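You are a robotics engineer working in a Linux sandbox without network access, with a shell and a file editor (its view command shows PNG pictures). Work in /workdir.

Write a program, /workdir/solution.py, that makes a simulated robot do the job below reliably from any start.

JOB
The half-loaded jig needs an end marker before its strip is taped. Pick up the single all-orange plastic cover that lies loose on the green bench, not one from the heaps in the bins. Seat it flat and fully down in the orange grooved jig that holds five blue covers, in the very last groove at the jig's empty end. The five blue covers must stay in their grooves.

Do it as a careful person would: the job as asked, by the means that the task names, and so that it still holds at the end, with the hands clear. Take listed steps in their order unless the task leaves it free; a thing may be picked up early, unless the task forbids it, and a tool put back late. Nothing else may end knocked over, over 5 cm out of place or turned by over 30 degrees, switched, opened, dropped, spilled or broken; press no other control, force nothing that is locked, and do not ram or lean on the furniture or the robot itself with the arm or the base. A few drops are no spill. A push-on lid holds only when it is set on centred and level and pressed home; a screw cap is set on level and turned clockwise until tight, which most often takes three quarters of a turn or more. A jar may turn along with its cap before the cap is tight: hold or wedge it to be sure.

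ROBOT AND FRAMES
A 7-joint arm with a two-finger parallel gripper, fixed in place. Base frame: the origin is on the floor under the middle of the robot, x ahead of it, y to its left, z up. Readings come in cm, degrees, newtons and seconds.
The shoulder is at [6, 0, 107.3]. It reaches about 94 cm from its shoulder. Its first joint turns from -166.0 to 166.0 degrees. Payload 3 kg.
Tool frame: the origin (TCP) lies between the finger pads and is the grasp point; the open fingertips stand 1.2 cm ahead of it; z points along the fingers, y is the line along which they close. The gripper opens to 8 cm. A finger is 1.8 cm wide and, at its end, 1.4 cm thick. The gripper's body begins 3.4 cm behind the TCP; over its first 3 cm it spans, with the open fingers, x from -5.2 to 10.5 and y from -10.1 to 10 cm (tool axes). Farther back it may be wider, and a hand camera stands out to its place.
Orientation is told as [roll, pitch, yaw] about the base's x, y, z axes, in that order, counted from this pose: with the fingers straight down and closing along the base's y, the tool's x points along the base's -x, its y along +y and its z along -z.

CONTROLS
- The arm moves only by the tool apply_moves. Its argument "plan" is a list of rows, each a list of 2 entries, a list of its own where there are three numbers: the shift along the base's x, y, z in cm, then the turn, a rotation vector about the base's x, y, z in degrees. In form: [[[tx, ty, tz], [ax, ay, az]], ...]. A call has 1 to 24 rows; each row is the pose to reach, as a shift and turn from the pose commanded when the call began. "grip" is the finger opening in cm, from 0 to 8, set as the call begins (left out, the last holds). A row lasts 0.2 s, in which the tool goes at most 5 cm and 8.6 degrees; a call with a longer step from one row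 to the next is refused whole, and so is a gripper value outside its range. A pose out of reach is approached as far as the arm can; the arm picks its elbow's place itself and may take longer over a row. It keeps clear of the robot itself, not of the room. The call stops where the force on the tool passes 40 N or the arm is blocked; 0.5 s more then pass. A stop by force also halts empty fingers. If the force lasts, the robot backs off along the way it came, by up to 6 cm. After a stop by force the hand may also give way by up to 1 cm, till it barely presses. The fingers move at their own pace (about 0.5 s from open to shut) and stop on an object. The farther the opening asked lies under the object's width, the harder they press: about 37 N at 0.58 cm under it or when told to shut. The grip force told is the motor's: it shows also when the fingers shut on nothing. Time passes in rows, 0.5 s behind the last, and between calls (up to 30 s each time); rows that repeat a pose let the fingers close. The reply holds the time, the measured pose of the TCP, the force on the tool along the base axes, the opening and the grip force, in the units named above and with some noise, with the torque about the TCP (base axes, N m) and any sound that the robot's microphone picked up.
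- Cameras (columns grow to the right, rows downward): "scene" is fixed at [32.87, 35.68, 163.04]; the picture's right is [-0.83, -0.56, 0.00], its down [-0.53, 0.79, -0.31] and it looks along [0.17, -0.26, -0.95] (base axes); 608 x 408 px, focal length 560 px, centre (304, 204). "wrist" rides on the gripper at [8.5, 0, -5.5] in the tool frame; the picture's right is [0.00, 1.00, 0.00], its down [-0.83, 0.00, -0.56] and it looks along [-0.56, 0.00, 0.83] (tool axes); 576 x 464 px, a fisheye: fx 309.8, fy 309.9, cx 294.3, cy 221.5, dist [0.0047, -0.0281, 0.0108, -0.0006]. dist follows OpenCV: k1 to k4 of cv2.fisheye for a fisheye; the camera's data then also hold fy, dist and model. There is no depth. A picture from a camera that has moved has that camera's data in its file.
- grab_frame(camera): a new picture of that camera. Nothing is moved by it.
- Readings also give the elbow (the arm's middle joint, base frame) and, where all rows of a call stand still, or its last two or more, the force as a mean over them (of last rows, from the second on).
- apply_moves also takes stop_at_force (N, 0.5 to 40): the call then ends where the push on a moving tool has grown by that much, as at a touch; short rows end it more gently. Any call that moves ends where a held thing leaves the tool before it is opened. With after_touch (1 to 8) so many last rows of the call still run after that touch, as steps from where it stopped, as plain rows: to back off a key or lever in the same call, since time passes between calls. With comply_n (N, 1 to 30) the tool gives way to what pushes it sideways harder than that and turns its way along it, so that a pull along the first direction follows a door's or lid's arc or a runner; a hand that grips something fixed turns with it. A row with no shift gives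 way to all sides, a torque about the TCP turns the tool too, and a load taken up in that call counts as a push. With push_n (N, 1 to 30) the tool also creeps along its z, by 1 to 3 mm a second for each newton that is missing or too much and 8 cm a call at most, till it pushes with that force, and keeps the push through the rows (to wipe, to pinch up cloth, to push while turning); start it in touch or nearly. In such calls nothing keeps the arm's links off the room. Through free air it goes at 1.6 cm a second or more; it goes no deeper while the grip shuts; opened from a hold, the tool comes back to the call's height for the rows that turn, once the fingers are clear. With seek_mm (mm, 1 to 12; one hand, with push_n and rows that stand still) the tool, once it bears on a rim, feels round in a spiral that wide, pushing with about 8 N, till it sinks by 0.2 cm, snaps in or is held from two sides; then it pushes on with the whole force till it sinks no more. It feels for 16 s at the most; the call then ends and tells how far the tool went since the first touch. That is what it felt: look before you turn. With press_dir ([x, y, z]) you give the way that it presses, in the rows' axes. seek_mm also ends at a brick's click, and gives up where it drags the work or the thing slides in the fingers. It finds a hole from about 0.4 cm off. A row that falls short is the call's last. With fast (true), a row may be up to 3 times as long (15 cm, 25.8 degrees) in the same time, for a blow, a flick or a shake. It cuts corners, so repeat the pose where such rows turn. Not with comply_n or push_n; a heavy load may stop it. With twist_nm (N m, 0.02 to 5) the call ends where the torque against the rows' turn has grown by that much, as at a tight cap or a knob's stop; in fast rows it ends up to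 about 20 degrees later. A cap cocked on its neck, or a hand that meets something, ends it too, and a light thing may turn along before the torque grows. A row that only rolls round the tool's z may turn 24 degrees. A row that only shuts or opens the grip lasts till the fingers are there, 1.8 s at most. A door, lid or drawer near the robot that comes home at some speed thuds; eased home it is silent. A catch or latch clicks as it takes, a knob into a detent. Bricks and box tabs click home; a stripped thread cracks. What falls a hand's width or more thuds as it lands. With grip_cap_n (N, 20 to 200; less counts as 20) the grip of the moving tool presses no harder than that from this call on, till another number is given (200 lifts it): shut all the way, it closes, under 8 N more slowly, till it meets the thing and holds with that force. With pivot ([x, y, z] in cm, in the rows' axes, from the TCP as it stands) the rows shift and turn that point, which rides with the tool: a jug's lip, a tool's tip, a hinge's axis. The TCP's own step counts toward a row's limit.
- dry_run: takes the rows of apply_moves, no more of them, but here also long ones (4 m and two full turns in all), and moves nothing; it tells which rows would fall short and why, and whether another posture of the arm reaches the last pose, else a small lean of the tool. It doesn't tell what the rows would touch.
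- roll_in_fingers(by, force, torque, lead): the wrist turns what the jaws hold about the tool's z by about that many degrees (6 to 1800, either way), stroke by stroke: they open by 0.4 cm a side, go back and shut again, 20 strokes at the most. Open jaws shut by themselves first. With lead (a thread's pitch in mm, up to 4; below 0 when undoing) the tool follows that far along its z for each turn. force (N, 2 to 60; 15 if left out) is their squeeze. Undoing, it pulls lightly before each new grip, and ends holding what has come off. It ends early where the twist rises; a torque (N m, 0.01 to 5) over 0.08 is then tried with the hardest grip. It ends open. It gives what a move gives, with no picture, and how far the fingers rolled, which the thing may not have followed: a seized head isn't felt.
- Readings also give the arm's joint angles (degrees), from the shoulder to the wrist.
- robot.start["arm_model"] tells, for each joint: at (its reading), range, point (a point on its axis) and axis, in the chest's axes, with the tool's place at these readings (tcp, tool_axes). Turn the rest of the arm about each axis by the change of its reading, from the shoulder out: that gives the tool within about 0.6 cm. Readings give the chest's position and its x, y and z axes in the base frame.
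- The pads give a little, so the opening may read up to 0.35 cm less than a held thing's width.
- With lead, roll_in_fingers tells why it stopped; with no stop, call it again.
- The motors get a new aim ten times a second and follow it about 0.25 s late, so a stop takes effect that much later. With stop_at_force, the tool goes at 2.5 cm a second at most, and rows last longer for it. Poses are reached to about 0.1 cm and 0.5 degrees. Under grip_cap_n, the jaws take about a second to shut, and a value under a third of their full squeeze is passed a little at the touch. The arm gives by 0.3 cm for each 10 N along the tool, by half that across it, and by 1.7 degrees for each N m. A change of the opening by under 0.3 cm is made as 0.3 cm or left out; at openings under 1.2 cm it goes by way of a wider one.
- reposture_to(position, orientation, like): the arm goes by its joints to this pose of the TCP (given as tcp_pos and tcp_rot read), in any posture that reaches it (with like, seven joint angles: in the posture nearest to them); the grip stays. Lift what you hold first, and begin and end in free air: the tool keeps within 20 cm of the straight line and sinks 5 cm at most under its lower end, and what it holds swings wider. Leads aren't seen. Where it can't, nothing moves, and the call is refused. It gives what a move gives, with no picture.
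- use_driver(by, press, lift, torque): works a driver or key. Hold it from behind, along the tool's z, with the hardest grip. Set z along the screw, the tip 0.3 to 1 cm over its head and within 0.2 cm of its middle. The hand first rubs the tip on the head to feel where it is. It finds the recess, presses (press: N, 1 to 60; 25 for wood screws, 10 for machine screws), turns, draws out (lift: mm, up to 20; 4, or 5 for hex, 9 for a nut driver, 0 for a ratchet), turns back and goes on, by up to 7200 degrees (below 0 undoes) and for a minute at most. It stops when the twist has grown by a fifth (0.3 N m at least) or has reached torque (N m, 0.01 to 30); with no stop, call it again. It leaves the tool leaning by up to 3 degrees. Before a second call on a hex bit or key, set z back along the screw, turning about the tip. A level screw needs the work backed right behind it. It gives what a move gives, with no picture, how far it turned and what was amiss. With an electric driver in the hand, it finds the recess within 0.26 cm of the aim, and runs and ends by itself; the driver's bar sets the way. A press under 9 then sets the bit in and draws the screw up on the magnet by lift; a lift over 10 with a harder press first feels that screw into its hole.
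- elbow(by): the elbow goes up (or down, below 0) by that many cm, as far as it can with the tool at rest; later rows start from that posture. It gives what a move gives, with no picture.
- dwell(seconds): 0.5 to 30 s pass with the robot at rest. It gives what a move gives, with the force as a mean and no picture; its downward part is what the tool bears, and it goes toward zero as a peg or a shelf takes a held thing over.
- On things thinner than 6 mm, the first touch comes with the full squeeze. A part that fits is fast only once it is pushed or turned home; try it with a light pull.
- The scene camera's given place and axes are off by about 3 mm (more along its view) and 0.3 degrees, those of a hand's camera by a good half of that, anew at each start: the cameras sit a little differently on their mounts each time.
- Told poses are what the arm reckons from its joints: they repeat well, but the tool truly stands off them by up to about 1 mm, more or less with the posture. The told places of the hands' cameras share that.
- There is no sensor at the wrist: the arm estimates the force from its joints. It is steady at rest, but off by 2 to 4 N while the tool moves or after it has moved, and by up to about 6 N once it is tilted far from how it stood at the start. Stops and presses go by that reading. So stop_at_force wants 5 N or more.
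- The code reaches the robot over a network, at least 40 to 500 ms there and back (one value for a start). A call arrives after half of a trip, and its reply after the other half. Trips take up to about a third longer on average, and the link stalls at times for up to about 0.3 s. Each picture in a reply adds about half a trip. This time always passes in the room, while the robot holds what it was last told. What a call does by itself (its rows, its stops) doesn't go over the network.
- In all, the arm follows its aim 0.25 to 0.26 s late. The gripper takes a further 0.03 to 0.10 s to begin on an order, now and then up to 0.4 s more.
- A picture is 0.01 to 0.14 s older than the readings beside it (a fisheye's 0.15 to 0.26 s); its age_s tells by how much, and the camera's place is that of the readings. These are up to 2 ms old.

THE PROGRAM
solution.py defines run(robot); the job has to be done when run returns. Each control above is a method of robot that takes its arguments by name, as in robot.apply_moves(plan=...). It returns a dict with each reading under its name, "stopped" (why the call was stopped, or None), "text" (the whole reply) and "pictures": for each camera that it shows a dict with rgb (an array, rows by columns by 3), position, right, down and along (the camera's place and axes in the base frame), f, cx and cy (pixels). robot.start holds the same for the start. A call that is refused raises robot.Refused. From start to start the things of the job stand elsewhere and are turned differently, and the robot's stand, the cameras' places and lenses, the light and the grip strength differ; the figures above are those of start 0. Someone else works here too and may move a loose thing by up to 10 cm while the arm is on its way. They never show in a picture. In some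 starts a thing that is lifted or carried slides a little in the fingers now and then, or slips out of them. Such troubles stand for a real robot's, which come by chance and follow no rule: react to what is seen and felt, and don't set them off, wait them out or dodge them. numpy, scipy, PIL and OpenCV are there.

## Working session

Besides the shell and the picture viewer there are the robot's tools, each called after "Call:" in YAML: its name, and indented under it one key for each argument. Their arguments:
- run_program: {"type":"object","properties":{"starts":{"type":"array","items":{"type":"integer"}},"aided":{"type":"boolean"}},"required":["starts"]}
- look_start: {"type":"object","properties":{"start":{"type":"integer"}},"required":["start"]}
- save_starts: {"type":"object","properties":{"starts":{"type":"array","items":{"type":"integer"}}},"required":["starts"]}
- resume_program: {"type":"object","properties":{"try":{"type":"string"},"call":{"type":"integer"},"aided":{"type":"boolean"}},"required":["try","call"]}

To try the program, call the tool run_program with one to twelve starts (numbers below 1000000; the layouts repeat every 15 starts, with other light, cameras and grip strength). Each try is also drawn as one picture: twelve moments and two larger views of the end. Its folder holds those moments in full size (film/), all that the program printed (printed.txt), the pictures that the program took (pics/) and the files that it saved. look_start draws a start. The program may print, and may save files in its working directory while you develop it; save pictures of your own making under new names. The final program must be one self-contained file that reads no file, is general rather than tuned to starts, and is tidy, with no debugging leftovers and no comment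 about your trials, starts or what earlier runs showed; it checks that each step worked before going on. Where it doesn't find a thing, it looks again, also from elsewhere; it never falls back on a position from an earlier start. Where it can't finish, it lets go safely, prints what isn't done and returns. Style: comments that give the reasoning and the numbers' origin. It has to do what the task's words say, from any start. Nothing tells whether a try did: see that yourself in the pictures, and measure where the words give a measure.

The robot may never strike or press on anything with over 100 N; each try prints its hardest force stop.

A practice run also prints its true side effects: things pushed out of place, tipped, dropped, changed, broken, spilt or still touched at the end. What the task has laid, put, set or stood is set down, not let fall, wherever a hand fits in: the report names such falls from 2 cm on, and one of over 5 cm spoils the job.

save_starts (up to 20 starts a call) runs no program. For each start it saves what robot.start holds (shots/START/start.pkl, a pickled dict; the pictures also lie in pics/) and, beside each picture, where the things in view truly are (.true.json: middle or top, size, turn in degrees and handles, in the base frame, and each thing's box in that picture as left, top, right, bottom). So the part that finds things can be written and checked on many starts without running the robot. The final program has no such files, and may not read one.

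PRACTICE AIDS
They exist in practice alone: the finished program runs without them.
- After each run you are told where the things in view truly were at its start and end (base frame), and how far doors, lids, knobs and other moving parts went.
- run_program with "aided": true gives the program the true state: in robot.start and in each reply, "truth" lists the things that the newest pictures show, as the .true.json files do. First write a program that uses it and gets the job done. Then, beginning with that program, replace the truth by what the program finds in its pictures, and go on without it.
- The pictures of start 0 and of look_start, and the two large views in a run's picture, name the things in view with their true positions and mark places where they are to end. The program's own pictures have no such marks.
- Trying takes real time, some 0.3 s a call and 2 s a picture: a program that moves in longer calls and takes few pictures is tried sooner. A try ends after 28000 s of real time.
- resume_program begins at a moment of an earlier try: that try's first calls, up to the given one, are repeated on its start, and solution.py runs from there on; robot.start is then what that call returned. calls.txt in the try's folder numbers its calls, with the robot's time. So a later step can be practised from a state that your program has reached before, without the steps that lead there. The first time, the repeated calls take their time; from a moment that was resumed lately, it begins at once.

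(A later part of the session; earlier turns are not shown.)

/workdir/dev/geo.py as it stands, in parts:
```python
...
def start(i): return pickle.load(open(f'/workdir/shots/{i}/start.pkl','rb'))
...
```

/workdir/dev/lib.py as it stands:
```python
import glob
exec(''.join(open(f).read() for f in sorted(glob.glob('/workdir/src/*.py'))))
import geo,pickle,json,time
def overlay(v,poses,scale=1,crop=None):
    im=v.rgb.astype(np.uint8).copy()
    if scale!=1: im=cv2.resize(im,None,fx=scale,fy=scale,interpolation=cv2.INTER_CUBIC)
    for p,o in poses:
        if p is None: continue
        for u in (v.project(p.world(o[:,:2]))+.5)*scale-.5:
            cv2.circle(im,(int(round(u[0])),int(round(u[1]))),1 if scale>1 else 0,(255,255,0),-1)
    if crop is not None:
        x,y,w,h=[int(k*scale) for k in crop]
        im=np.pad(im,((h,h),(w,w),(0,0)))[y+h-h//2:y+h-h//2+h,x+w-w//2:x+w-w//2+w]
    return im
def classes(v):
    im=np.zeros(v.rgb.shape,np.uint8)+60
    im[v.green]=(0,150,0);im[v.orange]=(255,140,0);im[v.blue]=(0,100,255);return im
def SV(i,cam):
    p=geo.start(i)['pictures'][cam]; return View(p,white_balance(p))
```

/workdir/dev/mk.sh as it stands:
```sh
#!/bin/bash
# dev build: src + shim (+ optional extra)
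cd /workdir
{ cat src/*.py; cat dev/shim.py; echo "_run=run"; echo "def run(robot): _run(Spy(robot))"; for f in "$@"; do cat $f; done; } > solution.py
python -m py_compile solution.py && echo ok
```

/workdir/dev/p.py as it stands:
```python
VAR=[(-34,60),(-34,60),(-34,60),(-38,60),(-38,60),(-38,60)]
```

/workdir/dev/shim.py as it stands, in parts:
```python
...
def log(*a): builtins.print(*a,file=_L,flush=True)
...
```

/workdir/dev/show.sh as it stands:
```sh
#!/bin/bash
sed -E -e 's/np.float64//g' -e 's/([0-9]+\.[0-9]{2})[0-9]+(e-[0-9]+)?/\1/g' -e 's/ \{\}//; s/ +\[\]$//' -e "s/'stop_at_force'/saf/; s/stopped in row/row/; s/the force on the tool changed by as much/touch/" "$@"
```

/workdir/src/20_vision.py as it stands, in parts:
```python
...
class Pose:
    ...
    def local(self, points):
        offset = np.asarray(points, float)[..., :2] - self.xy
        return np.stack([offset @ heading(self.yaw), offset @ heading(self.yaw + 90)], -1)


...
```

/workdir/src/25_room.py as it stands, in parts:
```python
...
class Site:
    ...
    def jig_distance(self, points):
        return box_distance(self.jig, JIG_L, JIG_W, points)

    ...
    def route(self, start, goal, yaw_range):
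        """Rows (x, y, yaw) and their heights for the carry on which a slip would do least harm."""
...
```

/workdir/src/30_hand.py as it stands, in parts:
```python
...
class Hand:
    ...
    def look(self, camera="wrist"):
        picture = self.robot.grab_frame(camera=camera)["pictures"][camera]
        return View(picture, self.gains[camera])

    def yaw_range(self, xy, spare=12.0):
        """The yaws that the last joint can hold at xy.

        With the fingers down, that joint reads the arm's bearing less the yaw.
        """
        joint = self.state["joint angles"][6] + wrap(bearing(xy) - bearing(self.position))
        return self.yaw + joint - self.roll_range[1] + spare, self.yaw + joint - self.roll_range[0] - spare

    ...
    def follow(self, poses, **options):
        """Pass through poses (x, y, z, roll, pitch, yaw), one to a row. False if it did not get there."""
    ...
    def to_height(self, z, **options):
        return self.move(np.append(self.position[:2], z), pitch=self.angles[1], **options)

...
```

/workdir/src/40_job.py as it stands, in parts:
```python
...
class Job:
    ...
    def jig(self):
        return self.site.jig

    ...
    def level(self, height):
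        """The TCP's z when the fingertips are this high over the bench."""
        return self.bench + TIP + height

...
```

```bash
cd /workdir; python dev/sum.py runs/031_*; for s in 2 11; do bash dev/show.sh runs/031_start$s/log.txt | sed -n '/ROUTE/,$p' | cut -c1-190; done
```

```text
== runs/031_start0

[7] 64.4 15.6 76.3 -161.1 0.0  room 7.3 108.9 | T [64.4 15.5 76.2] y19 t0 rel13.3-21.8 ; ROUTE [2.3 2.3 2.3 1.3 1.0 1.0 1.0 1.0 1.0 1.3 2.3 2.3 2.3  ; [22] t=30 [57.2 26.3 79.6 stopped in row 12: the held thing
[26] 59.3 24.5 76.5 133.3 0.0  room 2.5 43.3 | T [59.3 24.4 76.2] y-47 t0 rel9.8-12.2 ; ROUTE [1.0 1.3 2.3 2.3 2.3 2.3 2.3 2.3 2.3 2.3 2.3] ; PRESS 1.57 0.23
Done: the orange cover is seated in the last groove, the five blue ones are in theirs.
== runs/031_start11

[7] 31.7 58.3 76.5 158.6 0.0  room 3.4 68.6 | T [31.4 58.5 76.2] y159 t0 rel9.0-20.9 ; ROUTE [1.0 1.0 1.0 1.0 1.0 1.0 1.0 1.3 2.3 2.3 2.3 2.3 2.3  ; PRESS 1.61 0.21
Done: the orange cover is seated in the last groove, the five blue ones are in theirs.
== runs/031_start13

[7] 28.9 63.2 76.3 104.9 0.0  room 5.3 194.9 | T [28.9 63.0 76.2] y105 t0 rel7.2-19.1 ; ROUTE [1.0 1.0 1.0 1.0 1.0 1.0 1.0 1.0 1.0 1.0 1.0 1.0 1.0  ; [22] t=32 [27.9 65.8 78.2 stopped in row 7: the held thing l
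[26] 28.3 65.9 76.4 75.0 0.0  room 2.7 165.0 | T [28.3 65.7 76.2] y75 t0 rel9.0-17.1 ; ROUTE [1.0 1.3 2.3 2.3 2.3 2.3 1.3 1.0 1.0 1.0 1.0 1.3 2.3  ; PRESS 1.62 0.20
Done: the orange cover is seated in the last groove, the five blue ones are in theirs.
== runs/031_start14

[8] 38.8 57.8 76.4 -146.4 0.0  room 1.0 123.6 | T [38.5 58.0 76.2] y33 t0 rel6.9-18.8 ; ROUTE [2.3 2.3 2.3 2.3 1.3 1.0 1.0 1.3 2.3 2.3 2.3 2.3 2.3  ; PRESS 1.59 0.22
Done: the orange cover is seated in the last groove, the five blue ones are in theirs.
== runs/031_start2

[7] 39.7 57.3 76.3 101.6 0.0  room 8.6 191.6 | T [39.7 57.2 76.2] y-79 t0 rel13.9-21.5 ; ROUTE [1.0 1.0 1.0 1.0 1.0 1.0 1.0 1.0 1.0 1.0 1.0 1.0 1.0  ; PRESS 1.60 0.24
Done: the orange cover is seated in the last groove, the five blue ones are in theirs.
== runs/031_start5

[7] 40.3 65.6 76.4 -174.9 0.0  room 2.2 95.1 | T [40.0 65.6 76.2] y5 t0 rel9.9-18.6 ;MOVED ;
[16] 36.8 59.0 76.4 119.2 0.0  room -0.3 209.2 | T [36.5 59.1 76.2] y-60 t0 rel2.6-19.4 ; DRAG [0. 3.] ;
[27] 36.8 61.4 76.4 119.4 0.0  room 1.6 209.4 | T [36.6 61.5 76.2] y-61 t0 rel4.6-18.1 ; ROUTE [1.0 1.3 2.3 2.3 2.3 2.3 2.3 2.3 2.3 2.3 2.3 2.3 1.3  ; [42] t=76 [35.2 69.8 78.5 stopped in row 14: the held thing
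[46] 37.0 69.8 76.4 -143.6 0.0  room 2.4 126.4 | T [36.7 70.0 76.2] y-143 t0 rel11.7-13.3 ; ROUTE [1.0 1.0 1.3 2.3 2.3 2.3 2.3 2.3 2.3 2.3 2.3 2.3 2.3  ; PRESS 1.61 0.26
Done: the orange cover is seated in the last groove, the five blue ones are in theirs.
== runs/031_start7

[7] 28.4 60.4 76.4 106.3 0.0  room 3.1 196.3 | T [28.4 60.5 76.2] y106 t0 rel8.9-17.3 ; ROUTE [2.3 2.3 1.3 1.0 1.0 1.0 1.3 2.3 2.3 2.3 2.3 2.3 2.3  ; PRESS 1.59 0.22
Done: the orange cover is seated in the last groove, the five blue ones are in theirs.
== runs/031_start9

[7] 33.0 57.4 76.3 99.7 0.0  room 7.0 189.7 | T [33.2 57.5 76.2] y100 t0 rel13.3-20.1 ; ROUTE [1.0 1.0 1.0 1.0 1.0 1.0 1.0 1.0 1.0 1.0 1.0 1.0 1.0  ; [22] t=36 [23.6 58.6 78.2 stopped in row 14: the held thing 
[26] 26.3 57.7 76.4 -174.3 0.0  room 1.9 95.7 | T [26.4 57.8 76.2] y6 t0 rel9.7-14.3 ; ROUTE [1.0 1.0 1.3 2.3 2.3 2.3 2.3 2.3 2.3 2.3 2.3 2.3] ; PRESS 1.59 0.23
Done: the orange cover is seated in the last groove, the five blue ones are in theirs.
   ROUTE [1.0, 1.0, 1.0, 1.0, 1.0, 1.0, 1.0, 1.0, 1.0, 1.0, 1.0, 1.0, 1.0, 1.0, 1.3, 2.3, 2.3, 2.3, 2.3, 2.3, 2.3, 2.3, 2.3, 2.3]
  [21] t=31 [39.65, 57.16, 78.2] [0.1, 0.0, -168.6] F [-0.5, 0.8, -1.2] w 6.04 30.1
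  [22] t=34 [28.82, 58.54, 78.26] [0.0, -0.2, 106.4] F [0.4, 0.7, -0.5] w 6.04 30.2
  [23] t=37 [16.54, 56.52, 79.51] [-0.2, 0.1, 144.9] F [-0.6, 0.0, -0.2] w 6.04 29.7
  [24] look wrist T [16.6, 56.5, 78.8] y-125 t2 z[78.4, 79.1] rel(0.1,-3.0)
   jig Pose(x=(19.55), y=(54.34), z=(77.59), yaw=(145.35), slope=(-7.14))
   held Pose(x=(16.56), y=(56.57), z=(78.80), yaw=(234.74), slope=(2.11)) [-0.05 -0.01 ] -0.62
  [25] t=40 [13.98, 58.07, 79.48] [-0.1, 0.1, 145.9] F [1.3, -0.4, 1.3] w 6.04 30.4 {saf: 8.0}
  [26] t=44 [13.99, 58.06, 78.8] [-0.1, 0.1, 145.9] F [0.9, -0.9, 1.6] w 6.04 29.8 {saf: 6.0} row 17: touch
  [27] t=45 [13.99, 58.07, 78.81] [-0.1, 0.1, 145.9] F [0.7, -1.3, 1.4] w 7.06 0.0 {'grip': 7.0}
  [28] t=47 [13.98, 58.05, 81.52] [-0.2, 0.1, 145.9] F [-0.3, 1.1, 0.1] w 7.06 0.1
  [29] t=48 [14.02, 58.18, 81.49] [-0.1, 0.1, 145.4] F [-0.5, 0.8, 0.1] w 7.96 0.1 {'grip': 8.0}
  [30] look wrist T [14.0, 58.1, 77.6] y-124 t0 z[77.3, 77.8] rel(0.0,0.0)
   inspect Pose(x=(14.07), y=(58.07), z=(77.78), yaw=(57.0), slope=0.0) [ 6.54 -0.01]
  [31] t=49 [16.37, 56.44, 81.5] [0.1, -0.4, 145.5] F [-0.5, -0.1, 0.4] w 0.0 23.4 {'grip': 0.0}
  [32] t=51 [16.45, 56.47, 79.75] [0.2, -0.3, 145.5] F [0.4, 1.2, -0.2] w 0.0 24.1 {saf: 8.0}
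  [33] t=54 [16.42, 56.45, 78.97] [0.2, -0.3, 145.5] F [-0.4, 0.2, 0.4] w 0.0 23.9 {saf: 6.0}
  [34] t=56 [16.42, 56.43, 78.83] [0.2, -0.3, 145.5] F [-0.4, -0.4, 0.8] w 0.0 23.1 {saf: 6.0} row 7: touch a
  [35] t=58 [16.47, 56.44, 81.51] [0.2, -0.3, 145.5] F [-1.1, 0.9, -0.7] w 0.0 23.2
  [36] t=59 [13.96, 58.05, 81.52] [-0.3, 0.2, 145.5] F [-0.8, -0.1, 0.5] w 0.0 23.5 {'grip': 0.0}
  [37] t=60 [13.96, 58.11, 79.72] [-0.3, 0.2, 145.5] F [-0.6, 0.6, 0.6] w 0.0 23.4 {saf: 8.0}
  [38] t=64 [13.98, 58.12, 79.07] [-0.3, 0.2, 145.5] F [-0.9, -0.2, 4.6] w 0.0 23.4 {saf: 6.0}
  [39] t=66 [13.98, 58.13, 79.07] [-0.3, 0.2, 145.5] F [-1.1, -0.5, 3.1] w 0.0 23.3 {saf: 6.0} row 6: touch a
  [40] t=67 [13.95, 58.13, 81.53] [0.2, 0.2, 145.5] F [-0.1, -0.4, -0.2] w 0.0 23.2
   PRESS 1.59 0.23
  [41] t=68 [13.95, 58.13, 81.52] [0.2, 0.2, 145.5] F [0.0, -0.5, -0.2] w 0.0 23.5
  [42] t=69 [13.95, 58.13, 81.52] [0.2, 0.2, 145.5] F [0.0, -0.6, -0.3] w 8.0 0.1 {'grip': 8.0}
  [43] look wrist T [14.0, 58.1, 77.6] y-124 t0 z[77.3, 77.8] rel(0.0,0.0)
   inspect Pose(x=(14.09), y=(58.16), z=(77.76), yaw=(57.0), slope=0.0) [ 6.60 -0.08]
  [44] t=71 [13.98, 58.13, 88.21] [0.2, 0.2, 145.5] F [1.0, 0.2, 0.2] w 8.0 0.1
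  [45] t=73 [17.03, 55.99, 102.24] [0.2, 0.2, 145.5] F [0.5, -0.7, -0.3] w 8.0 0.0 {'grip': 8.0}
  [46] look wrist T [14.0, 58.1, 77.6] y-124 t0 z[77.3, 77.8] rel(0.0,0.0)
  [47] look scene T [14.0, 58.1, 77.6] y-124 t0 z[77.3, 77.8] rel(0.0,0.0)
   ROUTE [1.0, 1.0, 1.0, 1.0, 1.0, 1.0, 1.0, 1.3, 2.3, 2.3, 2.3, 2.3, 2.3, 2.3, 2.3, 2.3, 2.3]
  [21] t=30 [31.34, 58.28, 78.26] [0.1, 0.1, 69.2] F [0.2, -1.2, 1.4] w 6.02 44.5
  [22] t=34 [11.9, 61.19, 79.57] [0.2, 0.0, 145.3] F [-0.9, -0.4, -0.5] w 6.02 44.2
  [23] look wrist T [11.7, 61.3, 78.8] y-125 t2 z[78.4, 79.1] rel(0.0,-3.2)
   jig Pose(x=(14.85), y=(59.05), z=(78.04), yaw=(145.61), slope=(-1.06))
   held Pose(x=(11.96), y=(61.01), z=(79.27), yaw=(236.00), slope=(-1.74)) [0.11 0.15 ] 0.41
  [24] t=37 [9.3, 63.03, 79.55] [0.2, 0.0, 145.2] F [-1.7, 0.5, -0.9] w 6.02 43.9 {saf: 8.0}
  [25] t=41 [9.29, 63.0, 78.84] [0.0, 0.0, 145.2] F [-2.7, -0.2, 0.2] w 6.02 44.0 {saf: 6.0} row 17: touch
  [26] t=42 [9.29, 63.0, 78.84] [0.0, 0.0, 145.2] F [-2.9, -0.4, -0.2] w 7.03 0.0 {'grip': 7.0}
  [27] t=44 [9.22, 62.97, 81.54] [0.0, 0.0, 145.2] F [-1.0, -1.2, -0.7] w 7.03 0.0
  [28] t=45 [9.35, 62.84, 81.54] [0.0, 0.0, 145.7] F [-0.7, -0.8, -0.8] w 8.0 0.0 {'grip': 8.0}
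  [29] look wrist T [9.1, 63.1, 77.6] y-124 t0 z[77.3, 77.8] rel(0.0,0.0)
   inspect Pose(x=(9.46), y=(62.74), z=(78.23), yaw=(57.0), slope=0.0) [ 6.54 -0.01 ]
  [30] t=46 [11.87, 61.08, 81.56] [-0.1, 0.0, 145.6] F [-1.5, -2.1, -0.1] w 0.0 32.7 {'grip': 0.0}
  [31] t=48 [11.79, 61.18, 79.76] [-0.1, 0.0, 145.6] F [0.0, -2.5, 0.1] w 0.0 32.6 {saf: 8.0}
  [32] t=51 [11.79, 61.15, 78.97] [-0.1, 0.0, 145.6] F [1.0, -2.2, 1.3] w 0.0 32.5 {saf: 6.0}
  [33] t=53 [11.8, 61.13, 78.85] [-0.1, 0.0, 145.6] F [1.0, -2.3, 1.5] w 0.0 32.5 {saf: 6.0} row 6: touch a
  [34] t=54 [11.8, 61.12, 81.52] [-0.1, 0.0, 145.6] F [-0.5, -1.3, -0.2] w 0.0 32.7
  [35] t=55 [9.36, 62.8, 81.52] [-0.1, 0.0, 145.7] F [-0.8, 0.8, 1.0] w 0.0 32.4 {'grip': 0.0}
  [36] t=57 [9.31, 62.76, 79.68] [-0.1, 0.0, 145.6] F [-0.3, 1.0, 0.8] w 0.0 32.6 {saf: 8.0}
  [37] t=60 [9.34, 62.84, 79.06] [-0.1, 0.0, 145.7] F [0.7, 0.7, 4.1] w 0.0 33.2 {saf: 6.0}
  [38] t=62 [9.34, 62.86, 79.06] [-0.1, 0.0, 145.6] F [0.9, 0.5, 2.2] w 0.0 33.1 {saf: 6.0} row 8: touch a
  [39] t=64 [9.36, 62.82, 81.54] [-0.1, 0.0, 145.7] F [0.5, -1.2, -0.2] w 0.0 32.7
   PRESS 1.60 0.21
  [40] t=65 [9.36, 62.81, 81.53] [-0.1, 0.0, 145.6] F [0.6, -1.2, -0.2] w 0.0 33.2
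  [41] t=66 [9.36, 62.82, 81.53] [-0.1, 0.0, 145.6] F [0.5, -1.2, -0.2] w 7.98 0.0 {'grip': 8.0}
  [42] look wrist T [9.1, 63.1, 77.6] y-124 t0 z[77.3, 77.8] rel(0.0,0.0)
   inspect Pose(x=(9.45), y=(62.86), z=(78.23), yaw=(57.0), slope=0.0) [ 6.60 -0.09]
  [43] t=68 [9.35, 62.77, 88.27] [0.2, -0.2, 145.7] F [0.5, -0.1, 0.4] w 7.98 0.1
  [44] t=70 [12.33, 60.75, 102.21] [0.2, -0.2, 145.7] F [-0.3, -3.5, 1.4] w 7.98 0.1 {'grip': 8.0}
  [45] look wrist T [9.1, 63.1, 77.6] y-124 t0 z[77.3, 77.8] rel(0.0,0.0)
  [46] look scene T [9.1, 63.1, 77.6] y-124 t0 z[77.3, 77.8] rel(0.0,0.0)
```

```bash
cd /workdir; for s in 0 2 5 7 9 11 13 14; do echo $s; bash dev/show.sh runs/031_start$s/log.txt | grep -E "^   (jig|held|inspect)" | cut -c1-130; done; cat dev/m1.py
```

```text
0
   jig Pose(x=(48.71), y=(28.16), z=(77.54), yaw=(100.38), slope=(1.22))
   jig Pose(x=(48.68), y=(28.18), z=(77.57), yaw=(101.03), slope=(-3.23))
   held Pose(x=(47.99), y=(31.87), z=(78.92), yaw=(191.79), slope=(-2.56)) [ 0.01 -0.07] 1.41
   inspect Pose(x=(47.43), y=(34.67), z=(77.71), yaw=(12.0), slope=0.0) [ 6.60e+00 -1.95]
   inspect Pose(x=(47.47), y=(34.66), z=(77.71), yaw=(12.0), slope=0.0) [6.60e+00 1.03]
2
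   jig Pose(x=(19.53), y=(54.42), z=(77.56), yaw=(145.37), slope=(3.94))
   jig Pose(x=(19.55), y=(54.34), z=(77.59), yaw=(145.35), slope=(-7.14))
   held Pose(x=(16.56), y=(56.57), z=(78.80), yaw=(234.74), slope=(2.11)) [-0.05 -0.01 ] -0.62
   inspect Pose(x=(14.07), y=(58.07), z=(77.78), yaw=(57.0), slope=0.0) [ 6.54 -0.01]
   inspect Pose(x=(14.09), y=(58.16), z=(77.76), yaw=(57.0), slope=0.0) [ 6.60 -0.08]
5
   jig Pose(x=(24.90), y=(64.26), z=(77.58), yaw=(145.41), slope=(-1.01))
   jig Pose(x=(24.86), y=(64.15), z=(77.82), yaw=(145.46), slope=(-1.21))
   held Pose(x=(21.96), y=(66.39), z=(78.91), yaw=(235.33), slope=(1.39)) [-0.03  0.04] -0.07
   inspect Pose(x=(19.43), y=(67.91), z=(78.00), yaw=(54.0), slope=0.0) [6.54 0.02 ]
   inspect Pose(x=(19.38), y=(67.89), z=(77.97), yaw=(54.0), slope=0.0) [6.54 0.02]
7
   jig Pose(x=(14.60), y=(59.17), z=(77.65), yaw=(145.46), slope=(-4.78))
   jig Pose(x=(14.59), y=(59.16), z=(77.90), yaw=(145.39), slope=(-1.10))
   held Pose(x=(11.57), y=(61.11), z=(79.04), yaw=(235.45), slope=(-0.49)) [0.09 0.09] -0.00
   inspect Pose(x=(9.18), y=(62.96), z=(78.06), yaw=(57.0), slope=0.0) [ 6.60 -0.07]
   inspect Pose(x=(9.15), y=(62.98), z=(78.08), yaw=(57.0), slope=0.0) [ 6.60 -0.06]
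9
   jig Pose(x=(14.38), y=(54.25), z=(77.54), yaw=(145.48), slope=(-5.22))
   jig Pose(x=(14.38), y=(54.24), z=(77.64), yaw=(145.93), slope=(-2.90))
   held Pose(x=(11.22), y=(56.16), z=(79.11), yaw=(236.71), slope=(-3.05)) [0.17  0.05] 1.23
   inspect Pose(x=(8.98), y=(57.92), z=(77.80), yaw=(57.0), slope=0.0) [6.54 0.00]
   inspect Pose(x=(8.98), y=(57.94), z=(77.81), yaw=(57.0), slope=0.0) [6.54e+00 2.58]
11
   jig Pose(x=(14.92), y=(59.08), z=(77.73), yaw=(145.59), slope=(-6.03))
   jig Pose(x=(14.85), y=(59.05), z=(78.04), yaw=(145.61), slope=(-1.06))
   held Pose(x=(11.96), y=(61.01), z=(79.27), yaw=(236.00), slope=(-1.74)) [0.11 0.15 ] 0.41
   inspect Pose(x=(9.46), y=(62.74), z=(78.23), yaw=(57.0), slope=0.0) [ 6.54 -0.01 ]
   inspect Pose(x=(9.45), y=(62.86), z=(78.23), yaw=(57.0), slope=0.0) [ 6.60 -0.09]
13
   jig Pose(x=(14.55), y=(64.50), z=(77.55), yaw=(145.42), slope=(-4.50))
   jig Pose(x=(14.48), y=(64.33), z=(77.70), yaw=(145.35), slope=(-2.30))
   held Pose(x=(11.57), y=(66.54), z=(78.84), yaw=(235.86), slope=(-0.23)) [0.00 0.10] 0.44
   inspect Pose(x=(9.12), y=(68.07), z=(77.91), yaw=(54.0), slope=0.0) [6.54 0.01]
   inspect Pose(x=(9.12), y=(68.07), z=(77.90), yaw=(54.0), slope=0.0) [6.54 0.01]
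14
   jig Pose(x=(24.87), y=(59.14), z=(77.61), yaw=(145.63), slope=(-2.05))
   jig Pose(x=(24.87), y=(59.16), z=(77.82), yaw=(146.06), slope=(-1.32))
   held Pose(x=(21.96), y=(61.15), z=(78.96), yaw=(235.59), slope=(1.45)) [-0.04  0.20] -0.04
   inspect Pose(x=(19.43), y=(62.88), z=(78.00), yaw=(57.0), slope=0.0) [ 6.54 -0.01]
   inspect Pose(x=(19.43), y=(62.97), z=(77.99), yaw=(57.0), slope=0.0) [ 6.60 -0.09]
from lib import *
import re
def frames(run,tags):
    out=[]
    L=open(f'../runs/{run}/log.txt').read()
    for n,tag in re.findall(r'PIC (\d+) (\w+)',L):
        if tag in tags: out.append((int(n),tag))
    return out
def frame(run,n):
    r=pickle.load(open(f'../runs/{run}/f{n:03d}.pkl','rb'));i=int(run.split('start')[1])
    cam,p=list(r['pictures'].items())[0]
    T={t['name']:t for t in r.get('truth',[]) if t['name']!='plastic cover'}
    return View(p,white_balance(geo.start(i)['pictures'][cam])),T
if __name__=='__main__':
  ims=[]
  for run in ['014_start0','014_start2','014_start3','014_start8','014_start9','014_start13']:
    i=int(run.split('start')[1]);s=SV(i,'scene');w,T=frame(run,frames(run,['over'])[0][0])
    jig=find_jig(w,w.position[:2],76) or find_jig(s,s.position[:2],76)
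    im=None
    for k,v in enumerate((s,w)):
        top=TopView(v,jig.xy,83.5,30,.15)
        deep=v.blue&(v.g-v.r<0.55*(v.b-v.r))
        if im is None: im=np.zeros(top.xy.shape[:2]+(3,),np.uint8)
        im[...,2 if k else 0]=255*top.mask(deep)
        if k==0: im[...,1]=90*top.mask(v.green)
    J1=Pose(24.6,64.3,0,145.5)
    for p in jig.world(J1.local(np.array([[13.8,79.6],[32.5,76.3]]))):
        cv2.circle(im,tuple(np.rint((p[:2]-top.corner)/top.cell).astype(int).tolist()),3,(255,255,0),-1)
    body=np.vstack([lattice(-2.8,2.8,-10.1,10.1,1.4),lattice(-10.5,5.2,-1.6,1.6,1)])
    for p in Pose(*groove(jig).xy,0,jig.yaw).world(body):
        cv2.circle(im,tuple(np.rint((p[:2]-top.corner)/top.cell).astype(int).tolist()),1,(255,255,255),-1)
    ims.append(im[::-1].copy())
  geo.grid(ims,3,'o.png')
```

```bash
cd /workdir; cat dev/inj.py; cat dev/e6.py
```

```text
# dev: drop the cover at awkward places, K times, then let the job finish
ATTEMPTS=36
_carry=Job.carry
def _inj(self,xy,yaw):
    if not hasattr(self,'rng'):
        self.rng=np.random.default_rng(int(self.hand.robot.start['pictures']['wrist']['rgb'].sum())%100000+SEED);self.k=0
    if self.k>=K or self.face_down: return _carry(self,xy,yaw)
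    self.k+=1;r=self.rng
    while True:
        p=self.jig.world([r.uniform(*ALONG),r.uniform(*ACROSS)])[:2];y=self.hand.reachable_yaw(p,self.jig.yaw+r.uniform(-TURN,TURN))
        if y is None: continue
        h=Pose(*p,0,y)
        if self.site.rim_distance(h.world(lattice(0,0,-5.4,5.4,1))).min()<1.6: continue
        if self.site.blue_distance(h.world(lattice(0,0,-3.1,3.1,1))).min()<1.5: continue
        if self.site.room(h,7.6,False)>0 and self.site.jig_distance(p)>2: continue
        break
    self.hand.to_height(self.level(CARRY_H));
    if self.site.rim_distance(p)<6.5:
        self.hand.move(self.at(self.hand.position,9.5));self.hand.move(self.at(p,9.5),y);self.hand.to_height(self.level(CARRY_H))
    else: _carry(self,p,y)
    log('INJECT',self.k,self.jig.local(p),y-self.jig.yaw)
    self.hand.grip(8);self.hand.look()
    return False
Job.carry=_inj
# dev: force a drag of D cm (in pieces), then do the job
_pd=Job.plan_drag
_att=Job.attempt
def _a(self):
    if not hasattr(self,'dd'):
        self.dd=1
        self.find_cover();self.travel(self.cover.xy,CARRY_H,self.best_grip(self.cover,False,False)[1],grip=7.6);self.sight_cover()
        for k in range(N):
            self.find_cover()
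            d=self.cover.xy-self.jig.xy;d/=np.linalg.norm(d);d=np.array([-d[1],d[0]])*(1,-1)[k%2]
            if (SHOULDER-self.cover.xy)@d<0 and k==0: d=-d;self.sg=-1
            elif k==0: self.sg=1
            else: d*=self.sg
            Job.plan_drag=lambda s:(Pose(*s.cover.xy,0,s.hand.yaw,0),d*D)
            self.drag_clear();self.let_go()
        Job.plan_drag=_pd
    return _att(self)
Job.attempt=_a
```

```bash
cd /workdir; cat > dev/inj.py <<'EOF'
# dev: lose the cover on the way, K times, then let the job finish
ATTEMPTS=36
_carry=Job.carry
def _inj(self,xy,yaw):
    if not hasattr(self,'rng'):
        self.rng=np.random.default_rng(int(self.hand.robot.start['pictures']['wrist']['rgb'].sum())%100000+SEED);self.k=0
    H=self.hand
    if self.k>=K or self.site.jig_distance(xy)>0: return _carry(self,xy,yaw)
    self.k+=1;r=self.rng
    rows,heights=self.site.route(np.append(H.position[:2],H.yaw),np.append(xy,yaw),H.yaw_range(xy))
    P=np.column_stack([rows[:,:2],self.level(heights),np.zeros((len(rows),2)),rows[:,2]])
    near=np.flatnonzero(self.site.jig_distance(rows[:,:2])<NEAR);k=max(1,r.choice(near))
    if not(H.to_height(self.level(heights[0]),step=1.0) and H.follow(P[:k])): return False
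    log('INJECT',self.k,self.jig.local(rows[k,:2]),rows[k,2]-self.jig.yaw,heights[k])
    H.follow(P[k:k+2],grip=8.0);H.look()
    return False
Job.carry=_inj
EOF
echo "K,SEED,NEAR=4,0,3.0" > dev/p.py; bash dev/mk.sh dev/p.py dev/inj.py
```

```text
ok
```

Call:
run_program:
  starts: [1,3,6,8,10,12]
  aided: true

```text
start 1: the program ran to its end; ended at 179 s after 122 calls; force stops 0; side effects: none; picture: runs/032_start1/film.png
truly, at the start (base frame, cm): filmless cover middle [41.1, 65.8, 76.2], turned 140.0 degrees; tenth groove of jig 2 top [19.1, 68.1, 77.3], turned 55.0 degrees; plastic cover middle [26.3, 63.0, 77.6], turned 55.0 degrees; plastic cover middle [27.7, 62.3, 77.6], turned 55.0 degrees; plastic cover middle [25.3, 64.1, 77.6], turned 55.0 degrees; plastic cover middle [28.9, 61.5, 77.6], turned 55.0 degrees; plastic cover middle [30.1, 60.7, 77.6], turned 55.0 degrees; grooved jig number 2 middle [24.6, 64.3, 76.8], turned 55.0 degrees; plastic cover middle [26.7, 80.6, 82.2], turned -173.0 degrees; plastic cover middle [20.8, 81.6, 81.9], turned -176.0 degrees; plastic cover middle [26.3, 81.5, 82.6], turned 137.0 degrees; plastic cover middle [28.1, 82.4, 84.2], turned 8.0 degrees; plastic cover middle [27.4, 82.9, 83.2], turned -66.0 degrees; plastic cover middle [26.8, 83.4, 83.7], turned -95.0 degrees; plastic cover middle [29.3, 81.9, 81.9], turned -96.0 degrees; plastic cover middle [18.9, 84.0, 82.4], turned 31.0 degrees
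truly, at the end (base frame, cm): filmless cover middle [19.1, 68.2, 77.6], turned 55.0 degrees; tenth groove of jig 2 top [19.1, 68.1, 77.3], turned 55.0 degrees; plastic cover middle [25.3, 64.1, 77.6], turned 55.0 degrees; plastic cover middle [26.3, 63.0, 77.6], turned 55.0 degrees; plastic cover middle [28.1, 82.4, 84.2], turned 8.0 degrees; plastic cover middle [26.7, 80.6, 82.2], turned -173.0 degrees; plastic cover middle [27.7, 62.3, 77.6], turned 55.0 degrees; plastic cover middle [26.3, 81.5, 82.6], turned 137.0 degrees; grooved jig number 2 middle [24.6, 64.4, 76.8], turned 55.0 degrees; plastic cover middle [20.8, 81.6, 81.9], turned -176.0 degrees; plastic cover middle [28.9, 61.5, 77.6], turned 55.0 degrees; plastic cover middle [26.8, 83.4, 83.7], turned -95.0 degrees; plastic cover middle [27.4, 82.9, 83.2], turned -66.0 degrees; plastic cover middle [30.1, 60.7, 77.6], turned 55.0 degrees; plastic cover middle [29.3, 81.9, 81.9], turned -96.0 degrees; plastic cover middle [18.9, 84.0, 82.4], turned 31.0 degrees
Done: the orange cover is seated in the last groove, the five blue ones are in theirs.

start 3: the program ran to its end; ended at 163 s after 114 calls; force stops 0; side effects: none; picture: runs/032_start3/film.png
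truly, at the start (base frame, cm): filmless cover middle [28.3, 61.0, 76.2], turned -160.0 degrees; tenth groove of jig 2 top [9.1, 63.1, 77.3], turned 55.0 degrees; plastic cover middle [20.1, 55.7, 77.6], turned 55.0 degrees; plastic cover middle [18.9, 56.5, 77.6], turned 55.0 degrees; plastic cover middle [17.7, 57.3, 77.6], turned 55.0 degrees; plastic cover middle [16.3, 58.0, 77.6], turned 55.0 degrees; plastic cover middle [15.3, 59.1, 77.6], turned 55.0 degrees; grooved jig number 2 middle [14.6, 59.3, 76.8], turned 55.0 degrees; plastic cover middle [16.7, 75.6, 82.2], turned -173.0 degrees; plastic cover middle [18.1, 77.4, 84.2], turned 8.0 degrees; plastic cover middle [16.3, 76.5, 82.6], turned 137.0 degrees; plastic cover middle [10.8, 76.6, 81.9], turned -176.0 degrees; plastic cover middle [17.4, 77.9, 83.2], turned -66.0 degrees; plastic cover middle [16.8, 78.4, 83.7], turned -95.0 degrees; plastic cover middle [19.3, 76.9, 81.9], turned -96.0 degrees; plastic cover middle [20.2, 78.3, 82.9], turned -128.0 degrees
truly, at the end (base frame, cm): filmless cover middle [9.0, 63.1, 77.6], turned -124.0 degrees; tenth groove of jig 2 top [9.1, 63.1, 77.3], turned 55.0 degrees; plastic cover middle [15.3, 59.1, 77.6], turned 55.0 degrees; plastic cover middle [18.1, 77.4, 84.2], turned 8.0 degrees; plastic cover middle [16.3, 58.0, 77.6], turned 55.0 degrees; plastic cover middle [16.7, 75.6, 82.2], turned -173.0 degrees; plastic cover middle [16.3, 76.5, 82.6], turned 137.0 degrees; plastic cover middle [17.7, 57.3, 77.6], turned 55.0 degrees; grooved jig number 2 middle [14.6, 59.4, 76.8], turned 55.0 degrees; plastic cover middle [10.8, 76.6, 81.9], turned -176.0 degrees; plastic cover middle [16.8, 78.4, 83.7], turned -95.0 degrees; plastic cover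 middle [18.9, 56.5, 77.6], turned 55.0 degrees; plastic cover middle [17.4, 77.9, 83.2], turned -66.0 degrees; plastic cover middle [20.1, 55.7, 77.6], turned 55.0 degrees; plastic cover middle [19.3, 76.9, 81.9], turned -96.0 degrees; plastic cover middle [15.7, 78.8, 82.4], turned 148.0 degrees
Done: the orange cover is seated in the last groove, the five blue ones are in theirs.

start 6: the program ran to its end; ended at 586 s after 346 calls; force stops 2, the hardest at 40 N; side effects: none; picture: runs/032_start6/film.png
truly, at the start (base frame, cm): filmless cover middle [41.0, 63.2, 76.2], turned 170.0 degrees; tenth groove of jig 2 top [14.1, 68.1, 77.3], turned 55.0 degrees
truly, at the end (base frame, cm): filmless cover middle [14.7, 69.0, 77.6], turned -127.0 degrees; tenth groove of jig 2 top [14.7, 69.1, 77.3], turned 53.0 degrees; plastic cover middle [23.1, 82.9, 84.2], turned 8.0 degrees; plastic cover middle [21.6, 81.0, 82.2], turned -173.0 degrees; plastic cover middle [20.8, 64.9, 77.6], turned 53.0 degrees; plastic cover middle [21.2, 81.9, 82.6], turned 137.0 degrees; plastic cover middle [21.8, 63.7, 77.6], turned 53.0 degrees; plastic cover middle [15.7, 82.1, 81.9], turned -176.0 degrees; plastic cover middle [21.8, 83.9, 83.7], turned -96.0 degrees; plastic cover middle [22.3, 83.4, 83.2], turned -67.0 degrees; plastic cover middle [23.0, 63.0, 77.6], turned 53.0 degrees; grooved jig number 2 middle [20.1, 65.1, 76.8], turned 53.0 degrees; plastic cover middle [24.2, 62.0, 77.6], turned 53.0 degrees; plastic cover middle [24.2, 82.3, 81.9], turned -96.0 degrees; plastic cover middle [20.6, 84.2, 82.4], turned 148.0 degrees; plastic cover middle [25.4, 61.1, 77.6], turned 53.0 degrees
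Done: the orange cover is seated in the last groove, the five blue ones are in theirs.

start 8: the program ran to its end; ended at 176 s after 112 calls; force stops 0; side effects: none; picture: runs/032_start8/film.png
truly, at the start (base frame, cm): filmless cover middle [33.2, 61.2, 76.2], turned -148.0 degrees; tenth groove of jig 2 top [14.1, 63.1, 77.3], turned 55.0 degrees; plastic cover middle [25.1, 55.7, 77.6], turned 55.0 degrees; plastic cover middle [23.9, 56.5, 77.6], turned 55.0 degrees; plastic cover middle [22.7, 57.3, 77.6], turned 55.0 degrees; plastic cover middle [21.3, 58.0, 77.6], turned 55.0 degrees; plastic cover middle [20.3, 59.1, 77.6], turned 55.0 degrees; grooved jig number 2 middle [19.6, 59.3, 76.8], turned 55.0 degrees; plastic cover middle [63.4, 60.6, 77.6], turned -13.0 degrees; plastic cover middle [68.6, 51.3, 76.2], turned -14.0 degrees; plastic cover middle [63.8, 62.1, 77.6], turned -13.0 degrees; plastic cover middle [68.9, 52.8, 76.2], turned -15.0 degrees; plastic cover middle [69.2, 54.2, 76.2], turned -15.0 degrees; plastic cover middle [64.4, 63.5, 77.6], turned -13.0 degrees; plastic cover middle [69.6, 55.7, 76.2], turned -15.0 degrees; plastic cover middle [64.6, 64.9, 77.6], turned -13.0 degrees
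truly, at the end (base frame, cm): filmless cover middle [14.1, 63.1, 77.6], turned -124.0 degrees; tenth groove of jig 2 top [14.0, 63.1, 77.3], turned 56.0 degrees; plastic cover middle [20.2, 59.1, 77.6], turned 56.0 degrees; plastic cover middle [23.1, 77.4, 84.2], turned 8.0 degrees; plastic cover middle [21.3, 58.0, 77.6], turned 56.0 degrees; plastic cover middle [21.7, 75.6, 82.2], turned -173.0 degrees; plastic cover middle [21.3, 76.5, 82.6], turned 137.0 degrees; plastic cover middle [22.6, 57.3, 77.6], turned 56.0 degrees; plastic cover middle [15.8, 76.6, 81.9], turned -176.0 degrees; grooved jig number 2 middle [19.5, 59.3, 76.8], turned 56.0 degrees; plastic cover middle [21.8, 78.4, 83.7], turned -95.0 degrees; plastic cover middle [23.8, 56.5, 77.6], turned 56.0 degrees; plastic cover middle [22.4, 77.9, 83.2], turned -66.0 degrees; plastic cover middle [25.1, 55.6, 77.6], turned 56.0 degrees; plastic cover middle [24.3, 76.9, 81.9], turned -96.0 degrees; plastic cover middle [13.9, 79.0, 82.4], turned 31.0 degrees
Done: the orange cover is seated in the last groove, the five blue ones are in theirs.

start 10: the program ran to its end; ended at 210 s after 147 calls; force stops 0; side effects: none; picture: runs/032_start10/film.png
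truly, at the start (base frame, cm): filmless cover middle [36.8, 62.3, 76.2], turned -179.0 degrees; tenth groove of jig 2 top [14.1, 63.1, 77.3], turned 55.0 degrees; plastic cover middle [25.1, 55.7, 77.6], turned 55.0 degrees; plastic cover middle [23.9, 56.5, 77.6], turned 55.0 degrees; plastic cover middle [22.7, 57.3, 77.6], turned 55.0 degrees; plastic cover middle [21.3, 58.0, 77.6], turned 55.0 degrees; plastic cover middle [20.3, 59.1, 77.6], turned 55.0 degrees; grooved jig number 2 middle [19.6, 59.3, 76.8], turned 55.0 degrees; plastic cover middle [23.1, 77.4, 84.2], turned 8.0 degrees; plastic cover middle [21.7, 75.6, 82.2], turned -173.0 degrees; plastic cover middle [24.3, 76.9, 81.9], turned -96.0 degrees; plastic cover middle [21.3, 76.5, 82.6], turned 137.0 degrees; plastic cover middle [25.2, 78.3, 82.9], turned -128.0 degrees; plastic cover middle [22.4, 77.9, 83.2], turned -66.0 degrees; plastic cover middle [21.8, 78.4, 83.7], turned -95.0 degrees; plastic cover middle [24.3, 78.8, 82.5], turned -159.0 degrees
truly, at the end (base frame, cm): filmless cover middle [13.7, 62.7, 77.6], turned -122.0 degrees; tenth groove of jig 2 top [13.7, 62.7, 77.3], turned 57.0 degrees; plastic cover middle [20.0, 58.8, 77.6], turned 58.0 degrees; plastic cover middle [21.1, 57.8, 77.6], turned 58.0 degrees; plastic cover middle [23.1, 77.4, 84.2], turned 8.0 degrees; plastic cover middle [22.5, 57.2, 77.6], turned 58.0 degrees; plastic cover middle [21.7, 75.6, 82.2], turned -173.0 degrees; grooved jig number 2 middle [19.3, 59.1, 76.8], turned 57.0 degrees; plastic cover middle [21.3, 76.5, 82.6], turned 137.0 degrees; plastic cover middle [23.7, 56.4, 77.6], turned 57.0 degrees; plastic cover middle [15.8, 76.6, 81.9], turned -176.0 degrees; plastic cover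 middle [21.8, 78.4, 83.7], turned -95.0 degrees; plastic cover middle [22.4, 77.9, 83.2], turned -66.0 degrees; plastic cover middle [25.0, 55.6, 77.6], turned 57.0 degrees; plastic cover middle [24.3, 76.9, 81.9], turned -96.0 degrees; plastic cover middle [13.9, 79.0, 82.4], turned 31.0 degrees
Done: the orange cover is seated in the last groove, the five blue ones are in theirs.

start 12: the program ran to its end; ended at 220 s after 146 calls; force stops 0; side effects: none; picture: runs/032_start12/film.png
truly, at the start (base frame, cm): filmless cover middle [34.4, 58.8, 76.2], turned -61.0 degrees; tenth groove of jig 2 top [14.1, 63.1, 77.3], turned 55.0 degrees; plastic cover middle [25.1, 55.7, 77.6], turned 55.0 degrees; plastic cover middle [23.9, 56.5, 77.6], turned 55.0 degrees; plastic cover middle [22.7, 57.3, 77.6], turned 55.0 degrees; plastic cover middle [21.3, 58.0, 77.6], turned 55.0 degrees; plastic cover middle [20.3, 59.1, 77.6], turned 55.0 degrees; grooved jig number 2 middle [19.6, 59.3, 76.8], turned 55.0 degrees
truly, at the end (base frame, cm): filmless cover middle [14.1, 63.2, 77.6], turned -125.0 degrees; tenth groove of jig 2 top [14.1, 63.2, 77.3], turned 55.0 degrees; plastic cover middle [20.3, 59.1, 77.6], turned 55.0 degrees; plastic cover middle [23.1, 77.4, 84.2], turned 8.0 degrees; plastic cover middle [21.7, 75.6, 82.2], turned -173.0 degrees; plastic cover middle [21.3, 58.0, 77.6], turned 55.0 degrees; plastic cover middle [21.3, 76.5, 82.6], turned 137.0 degrees; plastic cover middle [22.7, 57.4, 77.6], turned 55.0 degrees; plastic cover middle [15.8, 76.6, 81.9], turned -176.0 degrees; grooved jig number 2 middle [19.6, 59.4, 76.8], turned 55.0 degrees; plastic cover middle [21.8, 78.5, 83.7], turned -95.0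 degrees; plastic cover middle [22.4, 78.0, 83.2], turned -67.0 degrees; plastic cover middle [23.9, 56.5, 77.6], turned 55.0 degrees; plastic cover middle [25.1, 55.7, 77.6], turned 55.0 degrees; plastic cover middle [24.3, 76.9, 81.9], turned -96.0 degrees; plastic cover middle [20.7, 78.8, 82.4], turned 148.0 degrees
Done: the orange cover is seated in the last groove, the five blue ones are in theirs.
```

```bash
cd /workdir; python dev/sum.py runs/032_* | sed -E 's/ROUTE \[[^;]*//' | cut -c1-200
```

```text
== runs/032_start1

[7] 40.9 65.7 76.1 140.7 0.0  room 4.6 230.7 | T [41.1 65.8 76.2] y140 t0 rel10.7-19.3 ;
INJECT 1 [ 2.0 -2.2] -13.3 2.3 ;
[35] 25.1 67.4 77.7 36.0 0.0 ON room 1.6 126.0 | T [25.4 67.5 77.8] y35 t0 rel3.1-5.5 ;
INJECT 2 [ 2.7 -0.9] -6.5 2.3 ;
[52] 23.5 66.7 77.7 54.0 0.0 ON room 1.1 144.0 | T [23.7 66.8 77.7] y52 t3 rel1.6-4.5 ;
INJECT 3 [ 2.9 -0.8] -1.4 2.3 ;
[73] 23.4 66.4 77.7 57.0 0.0 ON room 0.8 147.0 | T [23.6 66.6 77.7] y53 t3 rel1.4-4.5 ;
INJECT 4 [ 3.7e+00 0] 0.0 2.3 ;
[90] 21.7 66.4 77.7 57.0 0.0 ON room 2.0 147.0 | T [21.8 66.5 77.7] y55 t18 rel0.2-3.1 ; ; PRESS 1.62 0.22
Done: the orange cover is seated in the last groove, the five blue ones are in theirs.
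== runs/032_start10

[7] 36.8 62.1 76.4 -179.2 0.0  room 4.8 90.8 | T [36.8 62.3 76.2] y-179 t0 rel12.4-19.1 ;MOVED ;
[16] 33.3 71.3 76.4 -177.9 0.0  room -1.6 92.1 | T [33.3 71.5 76.2] y-178 t0 rel17.9-10.9 ; DRAG [ 0. -4.] ;
[27] 33.5 68.2 76.4 -179.0 0.0  room 1.4 91.0 | T [33.4 68.4 76.2] y-179 t0 rel15.4-12.8 ;
INJECT 1 [ 1.9 -2.2] -13.3 2.3 ;
[55] 20.2 62.7 77.9 33.0 0.0 ON room 2.0 123.0 | T [20.4 62.8 77.8] y-149 t0 rel3.3-5.4 ;
INJECT 2 [ 2.8 -0.9] -7.4 2.3 ;
[72] 18.8 61.6 77.3 50.9 -14.3  room -1.9 140.9 | T [19.0 61.5 77.8] y-135 t16 rel1.5-4.9 ; LIFT True -1.8 230.9 ; DRAG None ;MOVED ;
[81] 18.9 61.2 77.9 48.0 0.0 ON room 1.2 138.0 | T [19.0 61.5 77.8] y-135 t16 rel1.5-4.9 ;
INJECT 3 [ 3.7e+00 0] 0.0 2.3 ;
[98] 16.9 61.4 78.0 54.0 0.0 ON room 2.0 144.0 | T [16.9 61.7 77.7] y-127 t18 rel0.5-3.1 ;
INJECT 4 [ 3.6 -0.2] 0.0 2.3 ;
[115] 16.7 61.4 78.0 57.0 0.0 ON room 1.7 147.0 | T [16.6 61.6 77.6] y-124 t0 rel0.2-2.9 ; ; PRESS 1.60 0.22
Done: the orange cover is seated in the last groove, the five blue ones are in theirs.
== runs/032_start12

[7] 34.4 58.9 76.4 118.7 0.0  room 4.9 208.7 | T [34.4 58.8 76.2] y-61 t0 rel8.1-19.1 ;MOVED ;
[16] 36.2 67.6 76.4 105.9 0.0  room 3.4 195.9 | T [36.1 67.6 76.2] y-74 t0 rel16.3-15.4 ;
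INJECT 1 [3.7e+00 0] 0.0 2.3 ;
[41] 17.7 62.2 78.1 48.0 0.0 ON room 1.9 138.0 | T [17.6 62.1 77.8] y-133 t18 rel1.2-3.4 ;
INJECT 2 [ 3.5 -0.6] -7.1 2.3 ;
[58] 17.5 62.6 78.1 54.0 0.0 ON room 1.1 144.0 | T [17.4 62.5 77.7] y-127 t3 rel1.4-3.0 ;
INJECT 3 [ 3.7 -0.7] -1.1 2.3 ;
[75] 17.6 62.7 78.1 54.0 0.0 ON room 0.8 144.0 | T [17.5 62.6 77.7] y-129 t3 rel1.5-3.1 ;
INJECT 4 [ 3.7 -0.8] -1.2 2.3 ;
[92] 17.7 62.9 78.1 54.0 0.0 ON room 0.4 144.0 | T [17.6 62.8 77.7] y-128 t3 rel1.8-3.0 ; ;
[114] 14.1 63.3 78.1 66.0 0.0 ON room -0.0 156.0 | T [14.1 63.2 77.8] y-114 t0 rel0.10.1 ; ; PRESS 1.58 0.20
Done: the orange cover is seated in the last groove, the five blue ones are in theirs.
== runs/032_start3

[7] 28.4 61.1 76.3 -159.7 0.0  room 0.8 110.3 | T [28.3 61.0 76.2] y-160 t0 rel9.3-16.9 ;
INJECT 1 [ 2.8 -1.1] -6.7 2.3 ;
[31] 14.3 62.0 77.7 48.0 0.0 ON room 1.3 138.0 | T [14.3 62.1 77.8] y-133 t14 rel2.2-4.8 ;
INJECT 2 [3.7e+00 0] 0.0 2.3 ;
[48] 12.4 62.4 77.7 57.0 0.0 ON room 0.6 147.0 | T [12.3 62.4 77.7] y-126 t3 rel1.3-3.0 ;
INJECT 3 [ 3.7 -0.6] 0.0 2.3 ;
[65] 12.5 62.1 77.8 48.0 0.0 ON room 1.6 138.0 | T [12.5 62.2 77.8] y-134 t14 rel1.2-3.3 ;
INJECT 4 [ 3.5 -0.6] -7.3 2.3 ;
[82] 12.4 62.2 77.8 54.0 0.0 ON room 1.2 144.0 | T [12.3 62.2 77.7] y-128 t3 rel1.1-3.1 ; ; PRESS 1.63 0.20
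Done: the orange cover is seated in the last groove, the five blue ones are in theirs.
== runs/032_start6

[7] 41.1 63.4 76.1 169.3 0.0  room 6.0 79.3 | T [41.0 63.2 76.2] y170 t0 rel11.4-24.8 ;
INJECT 1 [ 2.8 -1.0] -7.5 4.3 ;
[31] 19.0 67.2 77.6 90.0 0.0 ON room -1.6 180.0 | T [19.0 67.1 77.9] y-90 t0 rel2.0-4.6 ; LIFT True -0.7 90.0 ; DRAG [-3. -1.] ;
[46] 16.0 66.2 77.6 90.0 0.0 ON room 0.7 180.0 | T [16.0 66.1 77.9] y-90 t0 rel-0.6-2.7 ;
INJECT 2 [ 3.7e+00 0] 0.0 2.3 ;
[63] 16.5 66.4 77.6 57.0 0.0 ON room 1.0 147.0 | T [16.4 66.4 77.6] y-125 t0 rel-0.1-2.9 ; [70] t=118 [16.5 66.4 79.5 stopped in row 2: the held thing left the tool; the commande [] ;
[77] 16.5 66.3 77.6 57.0 0.0 ON room 1.3 147.0 | T [16.4 66.3 77.6] y-124 t0 rel-0.2-2.9 ; ASIDE [ 4.5 66.3] 2.1 ; ;
[93] 2.5 62.9 76.4 57.2 0.0  room 4.5 147.2 | T [2.4 62.8 76.2] y-123 t0 rel-12.46.0 ;
INJECT 4 [4.7 2.2] 1.5 3.3 ;
[117] 12.8 65.2 76.9 71.4 14.8  room -2.3 161.4 | T [13.0 64.5 77.4] y-119 t24 rel-4.7-1.4 ; LIFT True 2.3 71.4 ; ASIDE [ 4.8 63.2] 1.2 ; ;
[135] 4.7 62.4 76.4 71.3 0.0  room 3.3 161.3 | T [4.6 62.2 76.2] y-109 t0 rel-11.63.9 ; ; ASIDE [ 4.6 66.5] 6.1 ; ROUTE [2.3 2.3 2.3 2.3 2.3 2.3 2.3 2.3 1.3 1
[169] 4.6 66.7 76.2 55.7 0.0  room 3.2 145.7 | T [4.5 66.5 76.2] y-125 t0 rel-8.26.6 ; ; ASIDE [ 5.3 60.8] 6.1 ; ROUTE [2.3 2.3 2.3 2.3 2.3 2.3 2.3 2.
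[196] 5.5 61.0 76.4 53.4 0.0  room 3.0 143.4 | T [5.3 60.8 76.2] y-127 t0 rel-12.32.5 ; ; [211] t=342 [9.2 61.5 79.4 stopped in row 4: the held thing left
[215] 5.7 61.1 76.4 53.0 0.0  room 2.8 143.0 | T [5.5 61.0 76.2] y-127 t0 rel-12.02.5 ; ; PRESS 1.59 0.87 ;
[254] 14.9 69.2 77.6 54.0 0.0 ON room -1.3 144.0 | T [14.7 69.2 77.6] y-126 t0 rel0.10.1 ; LIFT True 2.7 54.0 ; [261] t=426 [14.9 69.2 79.1 stopped in row 1: the force on the tool passed its limit at 
[269] 14.9 69.2 77.6 54.0 0.0 ON room -1.3 144.0 | T [14.8 69.1 77.6] y-127 t0 rel0.1-0.1 ; LIFT True 2.7 54.0 ; [276] t=458 [14.8 69.3 79.0 stopped in row 1: the force on the tool passed its limit at
[284] 15.0 69.3 77.6 54.0 0.0 ON room -1.3 144.0 | T [14.8 69.2 77.6] y-127 t0 rel0.1-0.1 ; DRAG [ 0. -2.] ;
[298] 14.7 68.9 77.6 54.0 0.0 ON room -1.0 144.0 | T [14.6 68.8 77.6] y-127 t0 rel-0.3-0.1 ; ; [308] t=523 [14.5 69.2 79.5 stopped in row 8: the held thing left the tool; the commande [] ;
[315] 14.0 68.2 77.6 48.0 0.0 ON room 0.5 138.0 | T [13.9 68.1 77.7] y-129 t3 rel-1.30.0 ; ; PRESS 1.62 0.24
Done: the orange cover is seated in the last groove, the five blue ones are in theirs.
== runs/032_start8

[7] 33.1 61.2 76.3 -148.3 0.0  room 0.4 121.7 | T [33.2 61.2 76.2] y-148 t0 rel9.4-16.7 ; [22] t=33 [18.4 61.9 79.5 stopped in row 14: the held thing left the tool; the command [] ;
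[29] 18.2 61.4 77.7 36.0 0.0 ON room 1.1 126.0 | T [18.4 61.4 77.9] y-143 t0 rel1.0-4.5 ;
INJECT 2 [ 3.0 -0.5] -19.1 2.3 ;
[46] 18.0 61.2 77.8 36.0 0.0 ON room 1.0 126.0 | T [18.2 61.3 77.9] y-144 t0 rel0.9-4.5 ;
INJECT 3 [ 3.0 -0.4] -19.1 2.3 ;
[63] 17.8 61.3 77.8 36.0 0.0 ON room 1.0 126.0 | T [18.0 61.3 77.9] y-143 t0 rel0.7-4.3 ;
INJECT 4 [ 3.1 -0.4] -19.5 2.3 ;
[80] 17.6 61.2 77.8 36.0 0.0 ON room 1.0 126.0 | T [17.9 61.3 77.8] y-143 t0 rel0.7-4.2 ; ; PRESS 1.62 0.22
Done: the orange cover is seated in the last groove, the five blue ones are in theirs.
```

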